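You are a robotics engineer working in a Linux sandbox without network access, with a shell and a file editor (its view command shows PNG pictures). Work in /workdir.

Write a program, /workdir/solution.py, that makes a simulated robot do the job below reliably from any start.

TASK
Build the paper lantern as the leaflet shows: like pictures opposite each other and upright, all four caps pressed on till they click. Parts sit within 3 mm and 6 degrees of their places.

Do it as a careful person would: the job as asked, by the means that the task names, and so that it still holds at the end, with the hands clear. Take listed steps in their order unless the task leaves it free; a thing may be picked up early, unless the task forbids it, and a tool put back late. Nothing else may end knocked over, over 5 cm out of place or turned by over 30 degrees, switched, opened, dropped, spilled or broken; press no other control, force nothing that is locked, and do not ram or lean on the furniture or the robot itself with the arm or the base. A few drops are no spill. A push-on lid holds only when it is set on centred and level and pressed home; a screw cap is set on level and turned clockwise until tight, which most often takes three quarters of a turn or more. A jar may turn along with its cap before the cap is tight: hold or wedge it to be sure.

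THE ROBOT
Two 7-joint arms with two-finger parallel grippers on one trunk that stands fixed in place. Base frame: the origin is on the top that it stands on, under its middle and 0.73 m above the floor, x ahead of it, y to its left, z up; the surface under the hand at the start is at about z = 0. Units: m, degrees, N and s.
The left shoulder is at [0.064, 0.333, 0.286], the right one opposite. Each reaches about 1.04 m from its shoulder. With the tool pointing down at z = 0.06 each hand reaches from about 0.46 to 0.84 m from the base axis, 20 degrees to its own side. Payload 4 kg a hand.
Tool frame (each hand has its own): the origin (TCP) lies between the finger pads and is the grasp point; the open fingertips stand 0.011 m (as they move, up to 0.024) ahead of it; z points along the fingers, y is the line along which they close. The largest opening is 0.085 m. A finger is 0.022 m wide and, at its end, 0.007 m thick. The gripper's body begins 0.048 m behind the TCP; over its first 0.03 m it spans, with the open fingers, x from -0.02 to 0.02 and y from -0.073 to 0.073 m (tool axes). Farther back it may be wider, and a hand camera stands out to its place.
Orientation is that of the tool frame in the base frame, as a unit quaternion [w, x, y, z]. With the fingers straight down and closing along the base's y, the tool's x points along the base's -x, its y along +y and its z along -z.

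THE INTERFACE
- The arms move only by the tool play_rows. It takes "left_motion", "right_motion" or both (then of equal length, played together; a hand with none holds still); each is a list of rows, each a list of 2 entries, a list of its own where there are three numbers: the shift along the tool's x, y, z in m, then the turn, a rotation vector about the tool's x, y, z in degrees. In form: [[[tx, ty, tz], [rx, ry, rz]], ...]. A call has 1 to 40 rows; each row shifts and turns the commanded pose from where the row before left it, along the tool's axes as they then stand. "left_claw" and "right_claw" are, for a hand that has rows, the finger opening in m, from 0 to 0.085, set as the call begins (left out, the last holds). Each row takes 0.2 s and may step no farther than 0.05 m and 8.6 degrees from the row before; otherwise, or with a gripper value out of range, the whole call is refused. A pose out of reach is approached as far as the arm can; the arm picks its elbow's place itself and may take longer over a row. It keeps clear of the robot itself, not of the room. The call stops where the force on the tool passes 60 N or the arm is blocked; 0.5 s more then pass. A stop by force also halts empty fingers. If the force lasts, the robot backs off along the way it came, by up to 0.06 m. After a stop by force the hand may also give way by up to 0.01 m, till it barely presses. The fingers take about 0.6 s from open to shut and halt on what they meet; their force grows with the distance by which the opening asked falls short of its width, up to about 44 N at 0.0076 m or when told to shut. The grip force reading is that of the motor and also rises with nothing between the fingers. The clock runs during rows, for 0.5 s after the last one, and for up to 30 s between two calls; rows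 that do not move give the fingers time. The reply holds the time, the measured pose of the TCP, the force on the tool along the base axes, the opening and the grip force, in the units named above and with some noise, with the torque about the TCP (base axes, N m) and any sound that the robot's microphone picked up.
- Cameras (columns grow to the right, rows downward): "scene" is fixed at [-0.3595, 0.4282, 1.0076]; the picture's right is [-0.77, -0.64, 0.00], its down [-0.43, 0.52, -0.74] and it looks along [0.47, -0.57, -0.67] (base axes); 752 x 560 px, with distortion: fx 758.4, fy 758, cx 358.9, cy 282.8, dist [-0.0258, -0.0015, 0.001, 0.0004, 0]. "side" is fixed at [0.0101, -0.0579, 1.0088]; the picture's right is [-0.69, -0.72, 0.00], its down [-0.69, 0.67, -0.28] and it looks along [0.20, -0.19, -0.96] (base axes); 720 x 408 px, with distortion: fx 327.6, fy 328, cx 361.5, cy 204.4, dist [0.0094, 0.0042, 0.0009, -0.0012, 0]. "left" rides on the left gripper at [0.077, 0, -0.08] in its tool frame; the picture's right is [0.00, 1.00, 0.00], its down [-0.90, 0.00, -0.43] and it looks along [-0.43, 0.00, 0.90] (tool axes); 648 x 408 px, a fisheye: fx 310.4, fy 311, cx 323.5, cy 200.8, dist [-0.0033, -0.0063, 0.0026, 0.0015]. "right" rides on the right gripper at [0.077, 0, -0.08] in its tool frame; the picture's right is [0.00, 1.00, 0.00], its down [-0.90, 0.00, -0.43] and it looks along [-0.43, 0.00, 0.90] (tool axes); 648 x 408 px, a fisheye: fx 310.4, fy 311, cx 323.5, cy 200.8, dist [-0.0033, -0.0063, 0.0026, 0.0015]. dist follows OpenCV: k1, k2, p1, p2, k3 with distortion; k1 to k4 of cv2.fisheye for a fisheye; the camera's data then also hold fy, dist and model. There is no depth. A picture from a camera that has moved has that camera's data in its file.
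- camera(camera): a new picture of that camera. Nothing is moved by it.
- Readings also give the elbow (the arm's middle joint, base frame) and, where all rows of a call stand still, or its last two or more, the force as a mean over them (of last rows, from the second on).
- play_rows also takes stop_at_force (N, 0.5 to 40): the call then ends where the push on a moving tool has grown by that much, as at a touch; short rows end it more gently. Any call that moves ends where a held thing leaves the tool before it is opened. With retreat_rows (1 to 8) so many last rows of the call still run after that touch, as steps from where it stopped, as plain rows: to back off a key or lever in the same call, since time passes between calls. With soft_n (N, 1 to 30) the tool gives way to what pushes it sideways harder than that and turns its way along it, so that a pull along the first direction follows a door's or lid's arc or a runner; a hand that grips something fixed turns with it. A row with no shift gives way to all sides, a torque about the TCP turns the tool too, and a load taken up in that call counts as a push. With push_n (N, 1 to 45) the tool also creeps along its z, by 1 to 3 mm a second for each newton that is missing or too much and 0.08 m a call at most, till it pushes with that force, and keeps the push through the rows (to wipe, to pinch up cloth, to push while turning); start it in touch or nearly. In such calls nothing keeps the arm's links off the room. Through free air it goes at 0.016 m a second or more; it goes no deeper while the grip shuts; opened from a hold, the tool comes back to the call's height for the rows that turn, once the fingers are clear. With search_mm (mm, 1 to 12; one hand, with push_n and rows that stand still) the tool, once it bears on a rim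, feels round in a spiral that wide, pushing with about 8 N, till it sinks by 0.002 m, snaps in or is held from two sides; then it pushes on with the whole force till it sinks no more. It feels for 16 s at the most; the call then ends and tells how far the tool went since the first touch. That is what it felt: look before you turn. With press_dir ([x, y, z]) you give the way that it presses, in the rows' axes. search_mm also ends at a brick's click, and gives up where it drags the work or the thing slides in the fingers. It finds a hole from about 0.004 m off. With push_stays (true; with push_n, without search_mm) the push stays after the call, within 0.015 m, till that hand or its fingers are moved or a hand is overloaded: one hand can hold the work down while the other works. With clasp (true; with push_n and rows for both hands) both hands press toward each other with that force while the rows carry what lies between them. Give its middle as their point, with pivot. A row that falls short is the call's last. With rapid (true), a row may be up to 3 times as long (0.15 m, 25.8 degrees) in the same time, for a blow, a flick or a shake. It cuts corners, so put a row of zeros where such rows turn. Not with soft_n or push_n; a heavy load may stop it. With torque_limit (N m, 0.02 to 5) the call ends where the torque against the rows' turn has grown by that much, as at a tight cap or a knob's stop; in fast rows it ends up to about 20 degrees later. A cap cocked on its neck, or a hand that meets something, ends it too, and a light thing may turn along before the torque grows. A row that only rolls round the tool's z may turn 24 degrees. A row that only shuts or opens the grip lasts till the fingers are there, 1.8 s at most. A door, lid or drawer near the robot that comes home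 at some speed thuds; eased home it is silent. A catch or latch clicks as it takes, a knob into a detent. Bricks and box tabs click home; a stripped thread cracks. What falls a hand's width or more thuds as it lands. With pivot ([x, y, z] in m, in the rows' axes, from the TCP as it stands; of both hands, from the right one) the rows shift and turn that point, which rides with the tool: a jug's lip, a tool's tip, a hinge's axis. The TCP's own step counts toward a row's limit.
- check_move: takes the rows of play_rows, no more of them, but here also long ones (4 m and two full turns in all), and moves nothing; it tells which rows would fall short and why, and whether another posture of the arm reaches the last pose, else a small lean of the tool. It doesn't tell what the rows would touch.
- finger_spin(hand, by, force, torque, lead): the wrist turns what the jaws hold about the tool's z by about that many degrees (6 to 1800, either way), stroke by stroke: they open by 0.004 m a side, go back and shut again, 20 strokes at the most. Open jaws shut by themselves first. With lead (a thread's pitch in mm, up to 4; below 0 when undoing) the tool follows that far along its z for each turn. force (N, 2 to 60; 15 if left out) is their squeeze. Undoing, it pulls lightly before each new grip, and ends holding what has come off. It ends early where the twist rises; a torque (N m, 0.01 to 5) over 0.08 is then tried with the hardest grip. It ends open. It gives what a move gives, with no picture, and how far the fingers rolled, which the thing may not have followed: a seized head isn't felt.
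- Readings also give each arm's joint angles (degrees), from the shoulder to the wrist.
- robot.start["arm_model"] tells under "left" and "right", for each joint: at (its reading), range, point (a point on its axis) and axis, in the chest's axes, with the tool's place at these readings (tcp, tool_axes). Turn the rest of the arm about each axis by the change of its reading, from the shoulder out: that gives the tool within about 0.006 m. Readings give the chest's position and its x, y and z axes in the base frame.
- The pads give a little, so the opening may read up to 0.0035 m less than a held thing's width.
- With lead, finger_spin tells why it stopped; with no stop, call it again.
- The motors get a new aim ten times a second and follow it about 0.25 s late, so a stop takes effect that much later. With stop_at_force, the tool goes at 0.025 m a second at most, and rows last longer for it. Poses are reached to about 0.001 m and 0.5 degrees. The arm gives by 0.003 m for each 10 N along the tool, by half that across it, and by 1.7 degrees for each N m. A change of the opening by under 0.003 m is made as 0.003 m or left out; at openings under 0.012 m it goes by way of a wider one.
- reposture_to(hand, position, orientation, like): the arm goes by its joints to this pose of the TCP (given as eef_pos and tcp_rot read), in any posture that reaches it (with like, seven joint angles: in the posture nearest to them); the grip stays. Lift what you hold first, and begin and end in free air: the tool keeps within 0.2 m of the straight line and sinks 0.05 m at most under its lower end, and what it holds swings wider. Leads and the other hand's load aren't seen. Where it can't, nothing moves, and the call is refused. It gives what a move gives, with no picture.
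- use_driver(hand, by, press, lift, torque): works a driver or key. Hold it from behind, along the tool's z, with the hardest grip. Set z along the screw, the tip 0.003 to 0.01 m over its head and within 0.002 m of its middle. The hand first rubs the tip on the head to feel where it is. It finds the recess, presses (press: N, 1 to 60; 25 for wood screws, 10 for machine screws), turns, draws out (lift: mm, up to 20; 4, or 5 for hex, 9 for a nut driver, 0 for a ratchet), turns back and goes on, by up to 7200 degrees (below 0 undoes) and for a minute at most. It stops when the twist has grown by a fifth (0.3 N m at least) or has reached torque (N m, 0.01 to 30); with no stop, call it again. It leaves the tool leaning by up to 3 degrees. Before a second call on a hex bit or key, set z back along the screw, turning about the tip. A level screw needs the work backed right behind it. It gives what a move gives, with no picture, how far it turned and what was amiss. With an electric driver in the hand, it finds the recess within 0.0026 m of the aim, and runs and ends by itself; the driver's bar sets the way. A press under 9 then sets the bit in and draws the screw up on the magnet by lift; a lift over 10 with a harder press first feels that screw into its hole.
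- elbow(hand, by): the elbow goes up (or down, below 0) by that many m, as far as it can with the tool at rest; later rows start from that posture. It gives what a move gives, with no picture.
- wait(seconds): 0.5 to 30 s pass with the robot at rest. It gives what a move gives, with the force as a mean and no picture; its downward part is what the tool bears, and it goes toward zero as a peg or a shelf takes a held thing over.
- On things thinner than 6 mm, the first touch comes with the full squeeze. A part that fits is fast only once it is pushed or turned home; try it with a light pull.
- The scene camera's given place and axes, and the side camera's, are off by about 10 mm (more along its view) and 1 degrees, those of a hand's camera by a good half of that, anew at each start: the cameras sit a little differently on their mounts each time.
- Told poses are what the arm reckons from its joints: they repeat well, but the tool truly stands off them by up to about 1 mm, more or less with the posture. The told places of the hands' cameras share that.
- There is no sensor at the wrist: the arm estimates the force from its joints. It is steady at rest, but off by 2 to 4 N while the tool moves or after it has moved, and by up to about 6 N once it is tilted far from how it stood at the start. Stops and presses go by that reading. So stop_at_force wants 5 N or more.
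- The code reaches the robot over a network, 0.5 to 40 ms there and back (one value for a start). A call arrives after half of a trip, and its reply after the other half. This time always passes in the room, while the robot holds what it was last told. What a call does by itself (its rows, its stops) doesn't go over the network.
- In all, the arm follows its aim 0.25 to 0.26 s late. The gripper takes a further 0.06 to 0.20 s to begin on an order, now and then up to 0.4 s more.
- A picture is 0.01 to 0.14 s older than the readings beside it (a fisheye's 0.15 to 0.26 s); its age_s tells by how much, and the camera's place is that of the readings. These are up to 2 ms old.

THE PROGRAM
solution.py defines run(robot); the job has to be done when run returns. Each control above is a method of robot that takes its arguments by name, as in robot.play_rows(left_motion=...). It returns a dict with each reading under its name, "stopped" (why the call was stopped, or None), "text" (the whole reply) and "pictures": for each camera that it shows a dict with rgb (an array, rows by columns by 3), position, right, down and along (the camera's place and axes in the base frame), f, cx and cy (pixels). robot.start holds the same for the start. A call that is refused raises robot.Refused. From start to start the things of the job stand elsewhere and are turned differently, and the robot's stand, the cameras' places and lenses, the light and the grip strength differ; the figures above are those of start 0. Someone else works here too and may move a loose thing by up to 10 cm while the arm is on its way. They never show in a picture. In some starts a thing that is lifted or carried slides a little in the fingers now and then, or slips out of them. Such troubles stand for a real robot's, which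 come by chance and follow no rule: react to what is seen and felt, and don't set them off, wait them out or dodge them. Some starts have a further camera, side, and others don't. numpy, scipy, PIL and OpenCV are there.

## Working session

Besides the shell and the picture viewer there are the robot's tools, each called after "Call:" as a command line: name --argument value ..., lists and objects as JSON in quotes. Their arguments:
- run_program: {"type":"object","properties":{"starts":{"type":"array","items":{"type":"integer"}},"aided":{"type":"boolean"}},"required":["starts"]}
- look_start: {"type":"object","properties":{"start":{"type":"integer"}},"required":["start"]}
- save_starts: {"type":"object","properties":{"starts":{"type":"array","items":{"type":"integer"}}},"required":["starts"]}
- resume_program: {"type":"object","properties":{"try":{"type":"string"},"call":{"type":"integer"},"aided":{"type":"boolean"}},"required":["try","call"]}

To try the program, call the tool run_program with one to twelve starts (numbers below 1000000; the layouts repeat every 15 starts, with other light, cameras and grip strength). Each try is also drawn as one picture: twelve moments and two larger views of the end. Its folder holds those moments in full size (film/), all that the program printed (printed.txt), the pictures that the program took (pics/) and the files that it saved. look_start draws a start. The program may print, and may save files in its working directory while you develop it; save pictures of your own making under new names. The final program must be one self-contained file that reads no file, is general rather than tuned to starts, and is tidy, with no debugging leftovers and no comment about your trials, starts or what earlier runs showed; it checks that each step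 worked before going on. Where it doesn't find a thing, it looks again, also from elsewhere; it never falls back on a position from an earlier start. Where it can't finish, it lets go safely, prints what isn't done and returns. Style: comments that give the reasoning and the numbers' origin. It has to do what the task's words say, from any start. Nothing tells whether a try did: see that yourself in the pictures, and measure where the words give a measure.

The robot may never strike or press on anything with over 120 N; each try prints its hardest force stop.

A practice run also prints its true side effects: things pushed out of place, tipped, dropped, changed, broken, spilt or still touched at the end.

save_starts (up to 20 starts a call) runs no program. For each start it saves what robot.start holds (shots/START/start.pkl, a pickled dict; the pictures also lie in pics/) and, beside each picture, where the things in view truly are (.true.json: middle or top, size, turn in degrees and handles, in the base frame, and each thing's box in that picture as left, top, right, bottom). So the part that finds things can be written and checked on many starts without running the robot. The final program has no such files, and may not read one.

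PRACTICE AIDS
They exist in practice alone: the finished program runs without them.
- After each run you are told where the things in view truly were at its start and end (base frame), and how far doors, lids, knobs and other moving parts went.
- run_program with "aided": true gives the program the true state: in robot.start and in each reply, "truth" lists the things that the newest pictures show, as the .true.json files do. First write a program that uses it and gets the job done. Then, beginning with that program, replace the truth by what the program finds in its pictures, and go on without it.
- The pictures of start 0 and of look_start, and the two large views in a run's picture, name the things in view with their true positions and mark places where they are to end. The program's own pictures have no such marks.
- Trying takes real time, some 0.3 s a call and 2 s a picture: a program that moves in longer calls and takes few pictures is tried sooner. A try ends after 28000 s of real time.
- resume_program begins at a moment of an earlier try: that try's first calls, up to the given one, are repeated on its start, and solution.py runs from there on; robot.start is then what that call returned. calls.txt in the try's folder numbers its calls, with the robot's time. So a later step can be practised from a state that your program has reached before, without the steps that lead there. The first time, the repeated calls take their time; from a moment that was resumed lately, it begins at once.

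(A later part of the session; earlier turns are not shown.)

```bash
cd /workdir && ls src dev && wc -l src/*.py && cat src/10_things.py
```

```text
dev:
__pycache__
build.sh
cam0.py
common.py
exp_full_aided.py
extra_truth
layouts.py
lib0.py
mont.py
trace.py

src:
10_things.py
20_arms.py
30_vision.py
40_plans.py
50_hands.py
60_cell.py
  200 src/10_things.py
  204 src/20_arms.py
  309 src/30_vision.py
   86 src/40_plans.py
  220 src/50_hands.py
  185 src/60_cell.py
 1204 total
"""Builds the paper lantern: candle, four posts, toadstool panels, fir panels, crown, four caps.

The program keeps a model of the table: every thing is a few convex solids with a colour and a
pose. The hand cameras fill that model in, and correct it just before each grip and each fit.
Grips and paths are chosen by trying candidates against the model, every fit is made with a
guarded move, and every part is looked at again before the next one is fetched.

Units are m, degrees and N. A pose is a 4 x 4 matrix in the robot's base frame.
"""
import heapq
import itertools

import cv2
import numpy as np
from scipy.spatial import ConvexHull
from scipy.spatial.transform import Rotation


class Trouble(Exception):
    """A step did not work; the text says what was seen or felt."""


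class OutOfReach(Trouble):
    """A move was not begun, as no path was found or the arm could not follow it."""


# ------------------------------------------------------------------------------------------ poses

def shift(x=0.0, y=0.0, z=0.0):
    pose = np.eye(4)
    pose[:3, 3] = x, y, z
    return pose


def turn(axis, degrees):
    """Rotation about 'x', 'y' or 'z'; an array of angles gives a stack of poses."""
    angle = np.radians(degrees)
    pose = np.tile(np.eye(4), np.shape(angle) + (1, 1))
    i, j = {'x': (1, 2), 'y': (2, 0), 'z': (0, 1)}[axis]
    pose[..., i, i] = pose[..., j, j] = np.cos(angle)
    pose[..., j, i] = np.sin(angle)
    pose[..., i, j] = -np.sin(angle)
    return pose


def nudge(step):
    """Pose from a shift and a rotation vector in radians."""
    pose = shift(*step[:3])
    pose[:3, :3] = Rotation.from_rotvec(step[3:6]).as_matrix()
    return pose


def step_between(start, end):
    """Shift and rotation vector (radians), in the axes of start, that lead to end."""
    pose = inverse(start) @ end
    return np.r_[pose[:3, 3], Rotation.from_matrix(pose[:3, :3]).as_rotvec()]


def on_table(x, y, yaw=0.0, z=0.0):
    return shift(x, y, z) @ turn('z', yaw)


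def inverse(pose):
    return np.linalg.inv(pose)


def carry(pose, points):
    """Points of a frame, expressed in that frame's parent."""
    return np.asarray(points) @ np.swapaxes(pose[..., :3, :3], -1, -2) + pose[..., None, :3, 3]


def place_of(pose):
    return pose[..., :3, 3]


def yaw_of(pose):
    return np.degrees(np.arctan2(pose[..., 1, 0], pose[..., 0, 0]))


def lean_of(tool):
    """Degrees between the fingers and straight down."""
    return np.degrees(np.arccos(np.clip(-tool[..., 2, 2], -1, 1)))


def apart(first, second):
    """Distance and angle between two poses."""
    step = step_between(first, second)
    return length(step[:3]), np.degrees(length(step[3:]))


def wrap(degrees, period=360.0):
    return (degrees + period / 2) % period - period / 2


def length(vectors):
    return np.linalg.norm(vectors, axis=-1)


def unit(vectors):
    return vectors / (length(vectors)[..., None] + 1e-12)


DOWN = np.diag([-1.0, 1.0, -1.0, 1.0])      # fingers down, closing along y
QUARTERS = (0, 90, 180, 270)


# ----------------------------------------------------------------------------------------- things

class Solid:
    """A convex piece of a thing: corners and faces for the cameras, a bounding box for paths."""

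    def __init__(self, points, colour, frame=np.eye(4), round_=False, mark=False):
        low, high = points.min(0), points.max(0)
        self.frame, self.half = frame @ shift(*(low + high) / 2), (high - low) / 2
        self.points = carry(frame, points)
        self.faces = np.unique(ConvexHull(self.points).equations.round(7), axis=0)
        self.colour, self.round = colour, round_
        self.mark = mark        # a mark is the mouth of a hole: seen, but in nobody's way


def block(size, at, colour, frame=np.eye(4), mark=False):
    """A box that stands on the point at."""
    corners = np.array(list(itertools.product((-0.5, 0.5), (-0.5, 0.5), (0, 1)))) * size
    return Solid(corners, colour, frame @ shift(*at), mark=mark)


def lathe(profile, at, colour, mark=False):
    """A round solid from (radius, height) pairs."""
    angles = np.radians(np.arange(0, 360, 15))
    rings = [np.c_[r * np.cos(angles), r * np.sin(angles), np.full(len(angles), z)] for r, z in profile]
    return Solid(np.vstack(rings), colour, shift(*at), round_=True, mark=mark)


# The kit's sizes were measured in close pictures and by touch. A thing's origin is the middle of
# its foot, z is up as it stands in the lantern.
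CORNER = 0.058          # sockets, posts, panels and crown holes lie this far from the middle
BASE_TOP = 0.026
TENON = 0.014           # a post's square foot, which sinks into the socket
SHOULDER = 0.145        # of a post, over its foot; the pin stands on it
PANEL_HEIGHT = 0.130
CROWN_THICK = 0.012
CAP_HEIGHT = 0.022
RECESS = 0.010          # the candle sinks this far into the base
CROWN_SEAT = BASE_TOP - TENON + SHOULDER
CORNERS = [(x * CORNER, y * CORNER) for x, y in ((-1, -1), (1, -1), (1, 1), (-1, 1))]
FILM = 0.0002           # thickness given to a mark

SHAPES = {
    'base': [block((0.156, 0.156, BASE_TOP), (0, 0, 0), 'brown')]
    + [block((0.0124, 0.0124, FILM), (x, y, BASE_TOP), 'hole', mark=True) for x, y in CORNERS],
    'candle': [lathe([(0.020, 0), (0.020, 0.050)], (0, 0, 0), 'white'),
               lathe([(0.003, 0), (0.005, 0.008), (0.001, 0.022)], (0, 0, 0.050), 'flame')],
    'post': [block((0.020, 0.020, SHOULDER - TENON), (0, 0, TENON), 'wood'),
             block((0.012, 0.012, TENON), (0, 0, 0), 'wood'),
             lathe([(0.004, 0), (0.004, 0.019), (0.002, 0.024)], (0, 0, SHOULDER), 'wood')],
    'panel': [block((0.104, 0.005, PANEL_HEIGHT), (0, 0, 0), 'wood')],
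    'crown': [block((0.152, 0.030, CROWN_THICK), (0, 0.061, 0), 'brown', turn('z', a)) for a in QUARTERS]
    + [lathe([(0.00475, 0), (0.00475, FILM)], (x, y, CROWN_THICK), 'hole', mark=True) for x, y in CORNERS],
    'cap': [lathe([(0.011, 0), (0.011, 0.013), (0.0095, 0.0175), (0.006, 0.0207), (0.001, CAP_HEIGHT)],
                  (0, 0, 0), 'brown')],
    'post rack': [block((0.200, 0.052, 0.024), (0, 0, 0), 'orange')],
    'panel rack': [block((0.132, 0.180, 0.028), (0, 0, 0), 'orange')],
    'paper box': [block((0.215, 0.155, 0.025), (0, 0, 0), 'white')],
    'leaflet': [block((0.420, 0.004, 0.300), (0, 0, 0), 'white', shift(0, -0.0945, 0.004) @ turn('x', -30)),
                block((0.420, 0.193, 0.004), (0, 0, 0), 'white')]
    + [block((0.004, 0.100, 0.170), (x, 0.040, 0), 'white') for x in (-0.13, 0.13)],
}

# Places in the racks, in the rack's frame.
POST_HOLES = [shift(x, 0, 0.010) for x in (-0.075, -0.025, 0.025, 0.075)]
PANEL_SLOTS = [shift(0, y, 0.006) for y in (-0.0675, -0.0225, 0.0225, 0.0675)]


class Thing:
    def __init__(self, kind, pose):
        self.kind, self.pose, self.solids = kind, pose, SHAPES[kind]
        self.radius = max(length(solid.points).max() for solid in self.solids)
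        self.picture = None     # of a panel: 'toadstool' or 'fir'
        self.seat = None        # its pose in the base's frame, once it is built in

    @property
    def place(self):
        return place_of(self.pose)

    @property
    def middle(self):
        points = carry(self.pose, np.vstack([solid.points for solid in self.solids]))
        return (points.min(0) + points.max(0)) / 2

    def skin(self, spacing=0.016):
        """Points on the edges of its solids' boxes, in its own frame, to test a path with."""
        points = []
        for solid in self.solids:
            if not solid.mark:
                axes = [np.linspace(-h, h, int(np.ceil(2 * h / spacing)) + 1) for h in solid.half]
                grid = np.array(list(itertools.product(*axes)))
                points.append(carry(solid.frame, grid[np.isclose(np.abs(grid), solid.half).sum(1) >= 2]))
        return np.vstack(points)
```

```bash
cd /workdir && cat src/20_arms.py
```

```text
# ------------------------------------------------------------------------------ arms and free room

def fingertips(opening):
    """How far the fingertips stand ahead of the TCP: they swing on links 57 mm long."""
    return np.sqrt(0.05715 ** 2 - (opening / 2 - 0.0049) ** 2) - 0.032


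def hand_balls(opening):
    """The hand and wrist as balls (x, y, z, radius) in the tool frame, drawn round their outline."""
    tip, gap, balls = fingertips(opening), opening / 2, []
    for side in (-1, 1):
        balls += [(x, side * (gap + 0.004), tip - 0.004, 0.004) for x in (-0.008, 0, 0.008)]
        balls += [(x, side * (gap + 0.007), tip - back, 0.007)
                  for x in (-0.005, 0.005) for back in (0.013, 0.024, 0.035)]
        balls += [(x, side * (gap + out), tip - 0.05, 0.011) for x in (-0.007, 0.007) for out in (0.009, 0.022)]
        balls += [(0, side * (0.039 + 0.55 * gap), tip - 0.072, 0.016),
                  (0, side * (0.052 + 0.2 * gap), -0.075, 0.016)]
    balls += [(0, y, z, 0.021) for y in (-0.022, 0, 0.022) for z in (-0.069, -0.092)]       # palm
    balls += [(0, 0, z, 0.043) for z in (-0.128, -0.165, -0.2, -0.24, -0.28)]               # body and wrist
    balls += [(0.083, 0, -0.1, 0.022), (0.055, 0, -0.118, 0.012)]                           # camera
    balls += [(-0.043, 0, -0.104, 0.025)]                                                   # box opposite
    balls += [(0.058, y, -0.157, 0.022) for y in (-0.03, 0, 0.03)]                          # wrist module
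    return np.array(balls)


def held_balls(thing, grip):
    """A held thing as balls of no size in the tool frame; grip is the tool's pose in the thing's."""
    points = carry(inverse(grip), thing.skin())
    return np.c_[points, np.zeros(len(points))]


def gap_to_rod(points, start, end, radius):
    """Distance of points (..., n, 3) from a rod with round ends (..., 3)."""
    start, along = start[..., None, :], (end - start)[..., None, :]
    share = np.clip(((points - start) * along).sum(-1) / (along ** 2).sum(-1), 0, 1)
    return length(points - start - share[..., None] * along) - radius


def gaps_to(things, points, radii, far=0.04):
    """Distance of balls from the table and the things; exact up to far."""
    flat, radii = points.reshape(-1, 3), np.broadcast_to(radii, points.shape[:-1]).ravel()
    gaps = flat[:, 2] - radii
    low = np.flatnonzero(gaps < 0.3 + far)
    for thing in things:
        near = low[length(flat[low] - thing.place) < thing.radius + radii[low] + far]
        for solid in thing.solids if len(near) else ():
            if not solid.mark:
                local = np.abs(carry(inverse(thing.pose @ solid.frame), flat[near]))
                if solid.round:
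                    local[:, 0], local[:, 1] = np.hypot(local[:, 0], local[:, 1]), -1
                out = local - solid.half
                gap = length(np.maximum(out, 0)) + np.minimum(out.max(1), 0) - radii[near]
                gaps[near] = np.minimum(gaps[near], gap)
    return gaps.reshape(points.shape[:-1])


class Arm:
    """Shoulder, elbow and wrist of one arm. Angles count about +z and +y of the upright arm."""

    THICK = 0.055       # radius that takes in the links and their joint housings

    def __init__(self, model, chest):
        points, axes = np.array(model['point']) + chest, np.array(model['axis'])
        self.shoulder = np.array([points[0, 0], points[0, 1], points[1, 2]])
        self.foot = self.shoulder * (1, 1, 0)
        links = np.diff([self.foot, points[1], points[3], points[5], np.array(model['tcp']) + chest], axis=0)
        self.upper, self.fore, self.hand = length(links[1:])
        self.signs = np.ones(7)
        self.signs[::2] = np.sign((axes[::2] * links).sum(1))
        self.low, self.high = np.array(model['range']).T

    def chain(self, q):
        """Elbow, wrist and tool pose for rows of joint angles."""
        q = np.asarray(q, float).T
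        elbow = shift(*self.shoulder) @ turn('z', q[0]) @ turn('y', q[1]) @ turn('z', q[2]) @ shift(z=self.upper)
        wrist = elbow @ turn('y', q[3]) @ turn('z', q[4]) @ shift(z=self.fore)
        tool = wrist @ turn('y', q[5]) @ turn('z', q[6] + 180) @ shift(z=self.hand)
        return place_of(elbow), place_of(wrist), tool

    def solve(self, tool):
        """Joint angles with the elbow straight up; out of reach, the elbow comes out stretched."""
        x, y, z = np.moveaxis(place_of(tool) - self.hand * tool[..., :3, 2] - self.shoulder, -1, 0)
        span = x * x + y * y + z * z - self.upper ** 2 - self.fore ** 2
        bend = np.arccos(np.clip(span / (2 * self.upper * self.fore), -1, 1))
        lean = (np.arctan2(np.hypot(x, y), z)
                - np.arctan2(self.fore * np.sin(bend), self.upper + self.fore * np.cos(bend)))
        swing = np.arctan2(y, x)
        m = turn('y', -np.degrees(lean + bend)) @ turn('z', -np.degrees(swing)) @ tool @ turn('z', 180)
        return np.degrees(np.stack([swing, lean, 0 * lean, bend, np.arctan2(m[..., 1, 2], m[..., 0, 2]),
                                    np.arccos(np.clip(m[..., 2, 2], -1, 1)),
                                    np.arctan2(m[..., 2, 1], -m[..., 2, 0])], -1))

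    def slack(self, q):
        """Degrees left to the nearest limit, after a reserve for the arm's own choice of elbow.

        A stretched elbow or wrist counts as a limit too: rows do not get through there.
        """
        low = np.maximum(self.low + (10, 5, 0, 0, 0, 0, 12), (-180, -180, -180, 15, -100, 15, -180))
        high = np.minimum(self.high - (10, 5, 0, 3, 0, 3, 12), (180, 180, 180, 180, 100, 180, 180))
        return np.minimum(q - low, high - q).min(-1)

    def balls(self, q, tool_balls):
        """Centres (..., n, 3) and radii of hand, wrist, forearm and upper arm, in that order."""
        elbow, wrist, tool = self.chain(q)
        links = [wrist + (elbow - wrist) * t for t in np.linspace(0, 1, 6)]
        links += [elbow + (self.shoulder - elbow) * t for t in np.linspace(0, 1, 9)[1:-1]]
        return (np.concatenate([carry(tool, tool_balls[:, :3]), np.stack(links, -2)], -2),
                np.r_[tool_balls[:, 3], np.full(len(links), self.THICK)])


class Room:
    """What one arm has to keep clear of: the table, the things on it, the mast and both arms."""

    MAST = [(np.array([0, 0, 0.0]), np.array([0, 0, 0.05]), 0.055),           # clamp between the arms
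            (np.array([0, 0, 0.08]), np.array([-0.22, 0, 1.0]), 0.03)]        # the mast leans back
    ROBOT_GAP = 0.01        # the arm's own guard wants more room than its outline takes

    def __init__(self, arm, things, other_arm, other_q):
        self.arm, self.things = arm, things
        elbow, wrist, tool = other_arm.chain(other_q)
        self.rods = self.MAST + [(other_arm.foot, other_arm.shoulder, Arm.THICK),
                                 (other_arm.shoulder, elbow, Arm.THICK), (elbow, wrist, Arm.THICK),
                                 (wrist, place_of(tool) - 0.05 * tool[:3, 2], 0.09)]

    def clearance(self, q, tool_balls):
        """Least distance of the arm from anything, for rows of joint angles.

        Parts far from the fingertips are known less well, so they are taken up to 8 mm larger.
        """
        arm, n = self.arm, len(tool_balls)
        points, radii = arm.balls(q.reshape(-1, 7), tool_balls)
        radii = radii + np.clip(0.25 * (radii - 0.008), 0, 0.008)
        gap = gaps_to(self.things, points, radii).min(-1)
        for start, end, radius in self.rods:
            gap = np.minimum(gap, (gap_to_rod(points, start, end, radius + self.ROBOT_GAP) - radii).min(-1))
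        own = gap_to_rod(points[:, :n], arm.foot, arm.shoulder, 0.048)
        own = np.minimum(own, gap_to_rod(points[:, :n], arm.shoulder, points[:, n + 5], Arm.THICK))
        return np.minimum(gap, (own - radii[:n]).min(-1)).reshape(q.shape[:-1])

    def allows(self, poses, tool_balls, margin):
        """For a stack of tool poses: whether each is within reach and clear by margin."""
        q = self.arm.solve(poses)
        good = self.arm.slack(q) > 0
        if good.any():
            good[good] = self.clearance(q[good], tool_balls) > margin
        return good

    def route(self, start, end, tool_balls, margin=0.015):
        """A free path between two sets of joint angles, as legs of tool poses, or None.

        Legs are straight in joint space, which keeps them within the limits and bends them round
        the arm's own foot. The path is lifted and bent outward no more than needed. Where an end
        lies closer to something than margin, the margin grows from there along the way.
        """
        arm, ends = self.arm, np.array([start, end])
        at_ends = np.minimum(self.clearance(ends, tool_balls), margin) - 0.001

        def attempt(stops):
            legs = [self.leg(a, b) for a, b in zip(stops, stops[1:])]
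            q = np.vstack(legs)
            tool = arm.chain(q)[2]
            away = [length(place_of(tool) - place_of(tool[i])) + 0.002 * np.abs(q[:, 6] - q[i, 6]) for i in (0, -1)]
            wanted = np.minimum(margin, np.minimum(*[a + 0.15 * d for a, d in zip(at_ends, away)]))
            for rows in (slice(None, None, 4), slice(None)):
                if (self.clearance(q[rows], tool_balls) < wanted[rows]).any():
                    return None
            return [arm.chain(leg)[2] for leg in legs]

        def moved(q, height, out):
            tool = arm.chain(q)[2]
            outward = unit((place_of(tool) - arm.shoulder) * (1, 1, 0))
            via = arm.solve(shift(*(outward * out + (0, 0, max(0, height - tool[2, 3])))) @ tool)
            via[6] = q[6] + wrap(via[6] - q[6])
            return via

        def detours():
            yield []
            lowest = place_of(arm.chain(ends)[2])[:, 2].min()
            for height in np.arange(lowest, 0.56, 0.035):
                up = [moved(q, height, 0) for q in ends]
                yield from ([up[0]], [up[1]], up)
                for out in (0, 0.08, -0.08, 0.16, -0.16):
                    half = moved(ends.mean(0), height, out)
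                    yield from ([half], [up[0], half, up[1]])
            chance = np.random.default_rng(0)
            for _ in range(300):
                yield [moved(start + (end - start) * t + chance.normal(0, 1, 7) * (20, 0, 0, 0, 10, 15, 30),
                             chance.uniform(0.1, 0.5), chance.normal(0, 0.08))
                       for t in np.sort(chance.uniform(0, 1, 2))]

        for vias in detours():
            if all(arm.slack(via) > 0 for via in vias):
                path = attempt([start, *vias, end])
                if path is not None:
                    return path
        return None

    def leg(self, start, end):
        """Joint angles from start to end, about 15 mm or 5 degrees of the tool apart."""
        tool = self.arm.chain(np.linspace(start, end, 5))[2]
        count = max(length(np.diff(place_of(tool), axis=0)).sum() / 0.015, np.abs(end - start).max() / 5)
        return np.linspace(start, end, int(count) + 2)
```

```bash
cd /workdir && cat src/30_vision.py
```

```text
# ----------------------------------------------------------------------------------------- seeing

# Every picture sets its own exposure and white balance, so colours are taken relative to the blue
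# table in the same picture, as logarithms: lightness, warmth (red over blue) and greenness.
# Each range is (starts, full, full, ends) and was read off pictures under many lights.
ANY = (-99, -98, 98, 99)
COLOURS = {
    'table': ((-1.6, -1.2, 0.3, 0.5), (-0.45, -0.3, 0.18, 0.32), (-0.12, -0.07, 0.07, 0.12)),
    'brown': ((-99, -98, -0.45, -0.25), (0.3, 0.48, 0.92, 1.06), (-0.25, -0.18, 0.0, 0.04)),
    'hole': ((-99, -98, -1.35, -1.0), ANY, ANY),
    'orange': ((-1.8, -1.4, 0.05, 0.25), (0.88, 1.04, 1.6, 1.9), (-0.16, -0.1, 0.03, 0.08)),
    'wood': ((-1.2, -0.7, 98, 99), (0.3, 0.45, 1.1, 1.3), (-0.045, -0.01, 0.16, 0.22)),
    'white': ((-0.35, 0.05, 98, 99), (0.18, 0.3, 0.62, 0.74), (-0.12, -0.07, 0.08, 0.13)),
    'toadstool': ((-2.5, -2.0, 0.1, 0.4), (0.9, 1.15, 98, 99), (-99, -98, -0.25, -0.13)),
    'fir': ((-2.8, -2.3, -0.1, 0.2), (-0.4, -0.2, 0.7, 0.9), (0.12, 0.22, 98, 99)),
}
COARSE = 4          # masks are worked out on every fourth pixel


def sample(image, pixels, outside=0.0):
    """Values of an image at fractional pixels (rows, columns, 2)."""
    return cv2.remap(image, pixels.astype(np.float32), None, cv2.INTER_LINEAR,
                     borderMode=cv2.BORDER_CONSTANT, borderValue=outside)


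class View:
    """One picture of a hand's fisheye camera.

    told is where the arm reckons the camera to be; the hand's mount error comes on top of that.
    robot_balls are the parts of the robot that may stand in the picture.
    """

    def __init__(self, picture, hand, robot_balls):
        self.hand, self.robot_balls, self.rgb = hand, robot_balls, picture['rgb']
        self.told = shift(*picture['position'])
        self.told[:3, :3] = Rotation.from_matrix(
            np.array([picture['right'], picture['down'], picture['along']]).T).as_matrix()
        self.focus = np.array([picture['f'], picture['fy']])
        self.centre = np.array([picture['cx'], picture['cy']])
        self.bend = np.r_[np.array(picture['dist'])[::-1], 1]
        rows, columns = self.rgb.shape[:2]
        self.grid = np.stack(np.meshgrid(np.arange(0, columns, COARSE), np.arange(0, rows, COARSE)), -1) + 1.5
        self.clear = self.not_robot()
        smooth = cv2.GaussianBlur(self.rgb.astype(np.float32), (0, 0), 0.7) + 4      # 4 tames the grain in the dark
        blue = np.where(self.clear > 0.5, smooth[..., 2] - smooth[..., 0], 0)
        table = blue > max(0.6 * np.percentile(blue, 98), 6)
        self.useful = table.mean() > 0.015
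        self.image = smooth / (np.median(smooth[table], 0) if self.useful else np.float32((110, 136, 154)))
        self.masks = {}

    @property
    def pose(self):
        return self.told @ self.hand.mount

    @property
    def eye(self):
        return place_of(self.pose)

    def pixels(self, points):
        local = (points - self.eye) @ self.pose[:3, :3]
        side = np.hypot(local[..., 0], local[..., 1]) + 1e-12
        angle = np.minimum(np.arctan2(side, local[..., 2]), 1.5)
        return local[..., :2] * (angle * np.polyval(self.bend, angle ** 2) / side)[..., None] * self.focus + self.centre

    def rays(self, pixels):
        flat = (pixels - self.centre) / self.focus
        angle = bent = length(flat)
        for _ in range(4):
            angle = bent / np.polyval(self.bend, angle ** 2)
        local = np.concatenate([unit(flat) * np.sin(angle)[..., None], np.cos(angle)[..., None]], -1)
        return local @ self.pose[:3, :3].T

    def enlarge(self, coarse):
        return cv2.resize(coarse.astype(np.float32), None, fx=COARSE, fy=COARSE)[:len(self.rgb), :self.rgb.shape[1]]

    def not_robot(self):
        """1 where the picture shows the room: not the robot, and not the black rim round the lens."""
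        toward = self.robot_balls[:, :3] - self.eye
        reach = (toward ** 2).sum(1) - (self.robot_balls[:, 3] + self.hand.doubt) ** 2
        hidden = (np.float32(self.rays(self.grid)) @ np.float32(toward[reach > 0]).T > np.sqrt(reach[reach > 0])).any(-1)
        return self.enlarge(~hidden & (length(self.grid - self.centre) < 0.97 * self.centre[0]))

    def colour(self, name):
        """For each pixel, from 0 to 1: whether it has that colour."""
        if name not in self.masks:
            red, green, blue = np.moveaxis(np.log(self.image), -1, 0)
            features = (red + green + blue) / 3, red - blue, green - (red + blue) / 2
            mask = np.prod([np.interp(f, span, (0, 1, 1, 0)) for f, span in zip(features, COLOURS[name])], 0)
            if name == 'brown':         # its shaded sides are too dark to show much hue
                mask = np.maximum(mask, np.interp(features[0], (-1.6, -1.2), (1, 0))
                                  * np.interp(features[1], (0.2, 0.35), (0, 1)))
            self.masks[name] = mask.astype(np.float32)
        return self.masks[name]

    def unexplained(self, things):
        """1 where the picture shows neither the robot nor one of these things."""
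        known = cast(self.eye, self.rays(self.grid).reshape(-1, 3), things)[1] >= 0
        return self.clear * (1 - self.enlarge(known.reshape(self.grid.shape[:2])))

    def sees(self, points, things):
        """Whether points on the surface of these things are in sight."""
        toward = points - self.eye
        free = cast(self.eye, unit(toward), things)[0] > length(toward) - 0.002
        return free & (sample(self.clear, self.pixels(points)[None])[0] > 0.9)


def pieces_of(things):
    return [(thing, solid) for thing in things for solid in thing.solids]


def cast(eye, rays, things):
    """For each ray: how far off the first solid is, and its number in pieces_of (-1 for none)."""
    depth, first = np.full(len(rays), np.inf), np.full(len(rays), -1)
    for number, (thing, solid) in enumerate(pieces_of(things)):
        toward = place_of(thing.pose @ solid.frame) - eye
        reach = toward @ toward - solid.half @ solid.half
        near = np.flatnonzero(rays @ toward > (np.sqrt(reach) if reach > 0 else -np.inf))
        if len(near):
            normals = solid.faces[:, :3] @ thing.pose[:3, :3].T
            outside = normals @ (eye - thing.place) + solid.faces[:, 3]
            closing = rays[near] @ normals.T
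            crossing = -outside / np.where(closing == 0, 1e-12, closing)
            enters = np.where(closing < 0, crossing, -np.inf).max(1)
            leaves = np.where(closing >= 0, crossing, np.inf).min(1)
            hit = (0 < enters) & (enters < np.minimum(leaves, depth[near]))
            depth[near[hit]], first[near[hit]] = enters[hit], number
    return depth, first


def outline(view, group, things, spacing=3.0):
    """Points on the outlines of a group of things where the picture should change colour.

    Gives the points, the outward normals in the picture and the colour within.
    """
    pieces, eye = pieces_of(things), view.eye
    points, normals, numbers = [], [], []
    for number, (thing, solid) in enumerate(pieces):
        if thing not in group or solid.colour not in COLOURS:
            continue
        corners = carry(thing.pose, solid.points)
        ahead = unit(unit(corners - eye).mean(0))
        depth = (corners - eye) @ ahead
        if depth.min() < 0.005:
            continue
        across = unit(np.cross(ahead, view.pose[:3, 0]))
        flat = (corners - eye) @ np.array([np.cross(across, ahead), across]).T / depth[:, None]
        ring = corners[ConvexHull(flat, qhull_options='QJ').vertices]
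        sides = np.roll(ring, -1, 0) - ring
        marks = np.r_[0, np.cumsum(length(view.pixels(ring + sides) - view.pixels(ring)) + 1e-9)]
        at = np.interp(np.arange(spacing / 2, marks[-1], spacing), marks, np.arange(len(marks)))
        side = at.astype(int)
        along = ring[side] + sides[side] * (at - side)[:, None]
        tangent = unit(view.pixels(along + 1e-4 * unit(sides[side])) - view.pixels(along))
        points.append(along)
        normals.append(np.c_[tangent[:, 1], -tangent[:, 0]])
        numbers.append(np.full(len(along), number))
    if not points:
        return np.zeros((0, 3)), np.zeros((0, 2)), np.zeros(0, str)
    points, normals, numbers = np.vstack(points), np.vstack(normals), np.concatenate(numbers)
    probes = view.pixels(points) + normals * np.array([-0.7, 1.0, 3.0])[:, None, None]
    depth, first = (a.reshape(3, -1) for a in cast(eye, view.rays(probes).reshape(-1, 3), things))
    colours = np.array([solid.colour for _, solid in pieces] + ['table'])
    distance = length(points - eye)
    shown = (first[0] == numbers) & (depth[1:] > distance - 0.004).all(0) & (sample(view.clear, probes) > 0.9).all(0)
    shown &= (colours[first[1:]] != colours[numbers]).all(0)
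    return points[shown], normals[shown], colours[numbers][shown]


def edges(view, points, normals, colours, reach):
    """Across each outline point: offsets in pixels, and how much each looks like the edge.

    An edge is a peak of the colour gradient with the right colour within and another without.
    """
    steps = np.arange(-reach - 3, reach + 3.1, 0.5)
    lines = view.pixels(points)[:, None] + steps[:, None] * normals[:, None]
    profile, own = sample(view.image, lines), np.zeros(lines.shape[:2])
    for colour in np.unique(colours):
        own[colours == colour] = sample(view.colour(colour), lines[colours == colour])
    slope = length(np.roll(profile, -1, 1) - np.roll(profile, 1, 1))
    before, after = np.roll(slope, 1, 1), np.roll(slope, -1, 1)
    peak = (slope > before) & (slope >= after)
    offsets = steps + 0.25 * (before - after) / np.where(peak, before + after - 2 * slope, -1)
    within = np.maximum(np.roll(own, 3, 1), np.roll(own, 5, 1))
    without = np.minimum(np.roll(own, -3, 1), np.roll(own, -5, 1))
    strength = peak * np.clip(within - without, 0, 1) * slope / (slope + 0.05) * (sample(view.clear, lines) > 0.9)
    return offsets[:, 6:-6], strength[:, 6:-6]


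def sensitivity(view, points, normals, frame):
    """Pixels that each point moves along its normal per shift and turn (radians) of a frame."""
    here = view.pixels(points)
    push = np.stack([((view.pixels(points + 1e-5 * axis) - here) * normals).sum(1) / 1e-5
                     for axis in frame[:3, :3].T], 1)
    return np.c_[push, np.cross(carry(inverse(frame), points), push)]


FLAT = (0.01, 0.01, 0, 0, 0, 6)         # how far a thing that stands on the table may be off (m, degrees)
MOUNT = (0.006, 0.006, 0.01, 1, 1, 1)   # and a hand's camera, by the robot's description


def fit(views, groups, things, reach=8, hands=()):
    """Moves groups of things until their outlines lie on the edges in the pictures.

    groups holds pairs of things that move together and how far they may be off, in the frame of
    the first. The mounts of the cameras of hands are fitted too. Gives for each group the share of its
    outline that met an edge, and the number of outline points in sight.
    """
    spreads = [spread for _, spread in groups] + [MOUNT] * len(hands)
    spreads = (np.array(spreads, float) * (1, 1, 1, *np.radians([1, 1, 1]))).ravel()
    total = np.zeros(len(spreads))
    for reach in (reach, max(3, reach // 2), 3):
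        found = []
        for view, (number, (group, _)) in itertools.product(views, enumerate(groups)):
            points, normals, colours = outline(view, group, things)
            if len(points):
                moves = np.zeros((len(points), len(spreads)))
                moves[:, 6 * number:6 * number + 6] = sensitivity(view, points, normals, group[0].pose)
                if view.hand in hands:
                    column = 6 * (len(groups) + hands.index(view.hand))
                    moves[:, column:column + 6] = -sensitivity(view, points, normals, view.pose)
                found.append((moves * spreads, *edges(view, points, normals, colours, reach),
                              np.full(len(points), number)))
        if not found:
            return [(0.0, 0)] * len(groups)
        moves, offsets, strength, numbers = (np.concatenate(column) for column in zip(*found))
        step, each = np.zeros(len(spreads)), np.arange(len(moves))
        for width in np.repeat(np.geomspace(reach / 1.5, 0.7, 6), 2):
            weights = strength / (1 + ((offsets - (moves @ step)[:, None]) / width) ** 2) ** 2
            best = weights.argmax(1)
            weight = weights[each, best] * 0.5          # neighbouring points share their errors
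            step = np.linalg.solve(moves.T @ (moves * weight[:, None]) + np.eye(len(step)),
                                   moves.T @ (weight * offsets[each, best]) - total)
        total += step
        changes = (step * spreads).reshape(-1, 6)
        for (group, _), change in zip(groups, changes):
            move = group[0].pose @ nudge(change) @ inverse(group[0].pose)
            for thing in group:
                thing.pose = move @ thing.pose
        for hand, change in zip(hands, changes[len(groups):]):
            hand.mount = hand.mount @ nudge(change)
    met = ((strength > 0.2) & (np.abs(offsets - (moves @ step)[:, None]) < 1.3)).any(1)
    return [(met[numbers == n].sum() / max(1, (numbers == n).sum()), (numbers == n).sum()) for n in range(len(groups))]


class Map:
    """Pictures laid onto level planes, to search for things whose place is not known."""

    def __init__(self, views, known, middle, radius, cell=0.004):
        self.views, self.cell, self.layers = [view for view in views if view.useful], cell, {}
        self.open = [view.unexplained(known) for view in self.views]
        steps = np.arange(-radius, radius + cell / 2, cell)
        self.places = np.stack(np.meshgrid(middle[0] + steps, middle[1] + steps), -1)

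    def layer(self, colour, height):
        """Share of the views that show this colour at each cell; near views count more."""
        if (colour, height) not in self.layers:
            points = np.dstack([self.places, np.full(self.places.shape[:2], height)])
            seen, total = (0.02 if colour == 'table' else 0.0), 0.025        # hidden cells are most likely table
            for view, mask in zip(self.views, self.open):
                pixels = view.pixels(points)
                weight = sample(mask, pixels) * (0.4 / length(points - view.eye)) ** 3
                seen, total = seen + weight * sample(view.colour(colour), pixels), total + weight
            self.layers[colour, height] = (np.zeros(points.shape[:2]) + seen / total).astype(np.float32)
        return self.layers[colour, height]

    def candidates(self, group, period, count):
        """Best poses for a group of things that is modelled at the origin, with their scores.

        A cut through a solid has the solid's colour from every side, so cuts at a few heights
        make the pattern; a band of table round it tells a thing from a part of a larger one.
        """
        pieces = [(thing, solid) for thing, solid in pieces_of(group) if solid.colour in COLOURS and not solid.mark]
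        corners = [carry(thing.pose, solid.points) for thing, solid in pieces]
        size = int(length(np.vstack(corners)[:, :2]).max() / self.cell) + 8
        fine = np.stack(np.meshgrid(*[(np.arange(-3 * size - 1, 3 * size + 2)) * self.cell / 3] * 2), -1)
        cuts, footprint = {}, 0
        for colour in {solid.colour for _, solid in pieces}:
            heights = np.concatenate([c[:, 2] for c, (_, solid) in zip(corners, pieces) if solid.colour == colour])
            for share in (0.3, 0.8) if np.ptp(heights) > 0.04 else (0.7,):
                height = round(heights.min() + share * np.ptp(heights), 3)
                points = np.dstack([fine, np.full(fine.shape[:2], height)])
                cuts[colour, height] = np.any(
                    [(carry(inverse(thing.pose), points) @ solid.faces[:, :3].T + solid.faces[:, 3] < 0).all(-1)
                     for thing, solid in pieces if solid.colour == colour], 0)
        footprint = np.zeros(fine.shape[:2], np.uint8)
        for c in corners:
            if c[:, 2].min() < 0.005:
                cv2.fillConvexPoly(footprint, cv2.convexHull(np.int32(c[:, :2] * 3 / self.cell + 3 * size + 1.5)), 1)
        away = cv2.distanceTransform(1 - footprint, cv2.DIST_L2, 5) / 3
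        cuts['table', 0.0] = (away > 1.5) & (away < 5)
        yaws = np.arange(0, period, np.degrees(1.5 / size)) if period else [0]
        best, best_yaw = np.zeros(self.places.shape[:2]), np.zeros(self.places.shape[:2])
        for yaw in yaws:
            spin, score = cv2.getRotationMatrix2D((3 * size + 1,) * 2, -yaw, 1), 1
            for key, cut in cuts.items():
                pattern = cv2.resize(cv2.warpAffine(np.float32(cut), spin, cut.shape), (2 * size + 1,) * 2,
                                     interpolation=cv2.INTER_AREA)
                match = cv2.matchTemplate(np.pad(self.layer(*key), size), pattern / pattern.sum(), cv2.TM_CCORR)
                score = score * np.maximum(match, 0) ** (2 if key[0] == 'table' else 1)
            best_yaw[score > best] = yaw
            best = np.maximum(best, score)
        found = []
        for _ in range(count):
            at = np.unravel_index(best.argmax(), best.shape)
            found.append((on_table(*self.places[at], best_yaw[at]), best[at] ** (1 / len(cuts))))
            best[length(self.places - self.places[at]) < max(0.018, 0.3 * size * self.cell)] = 0
        return found
```

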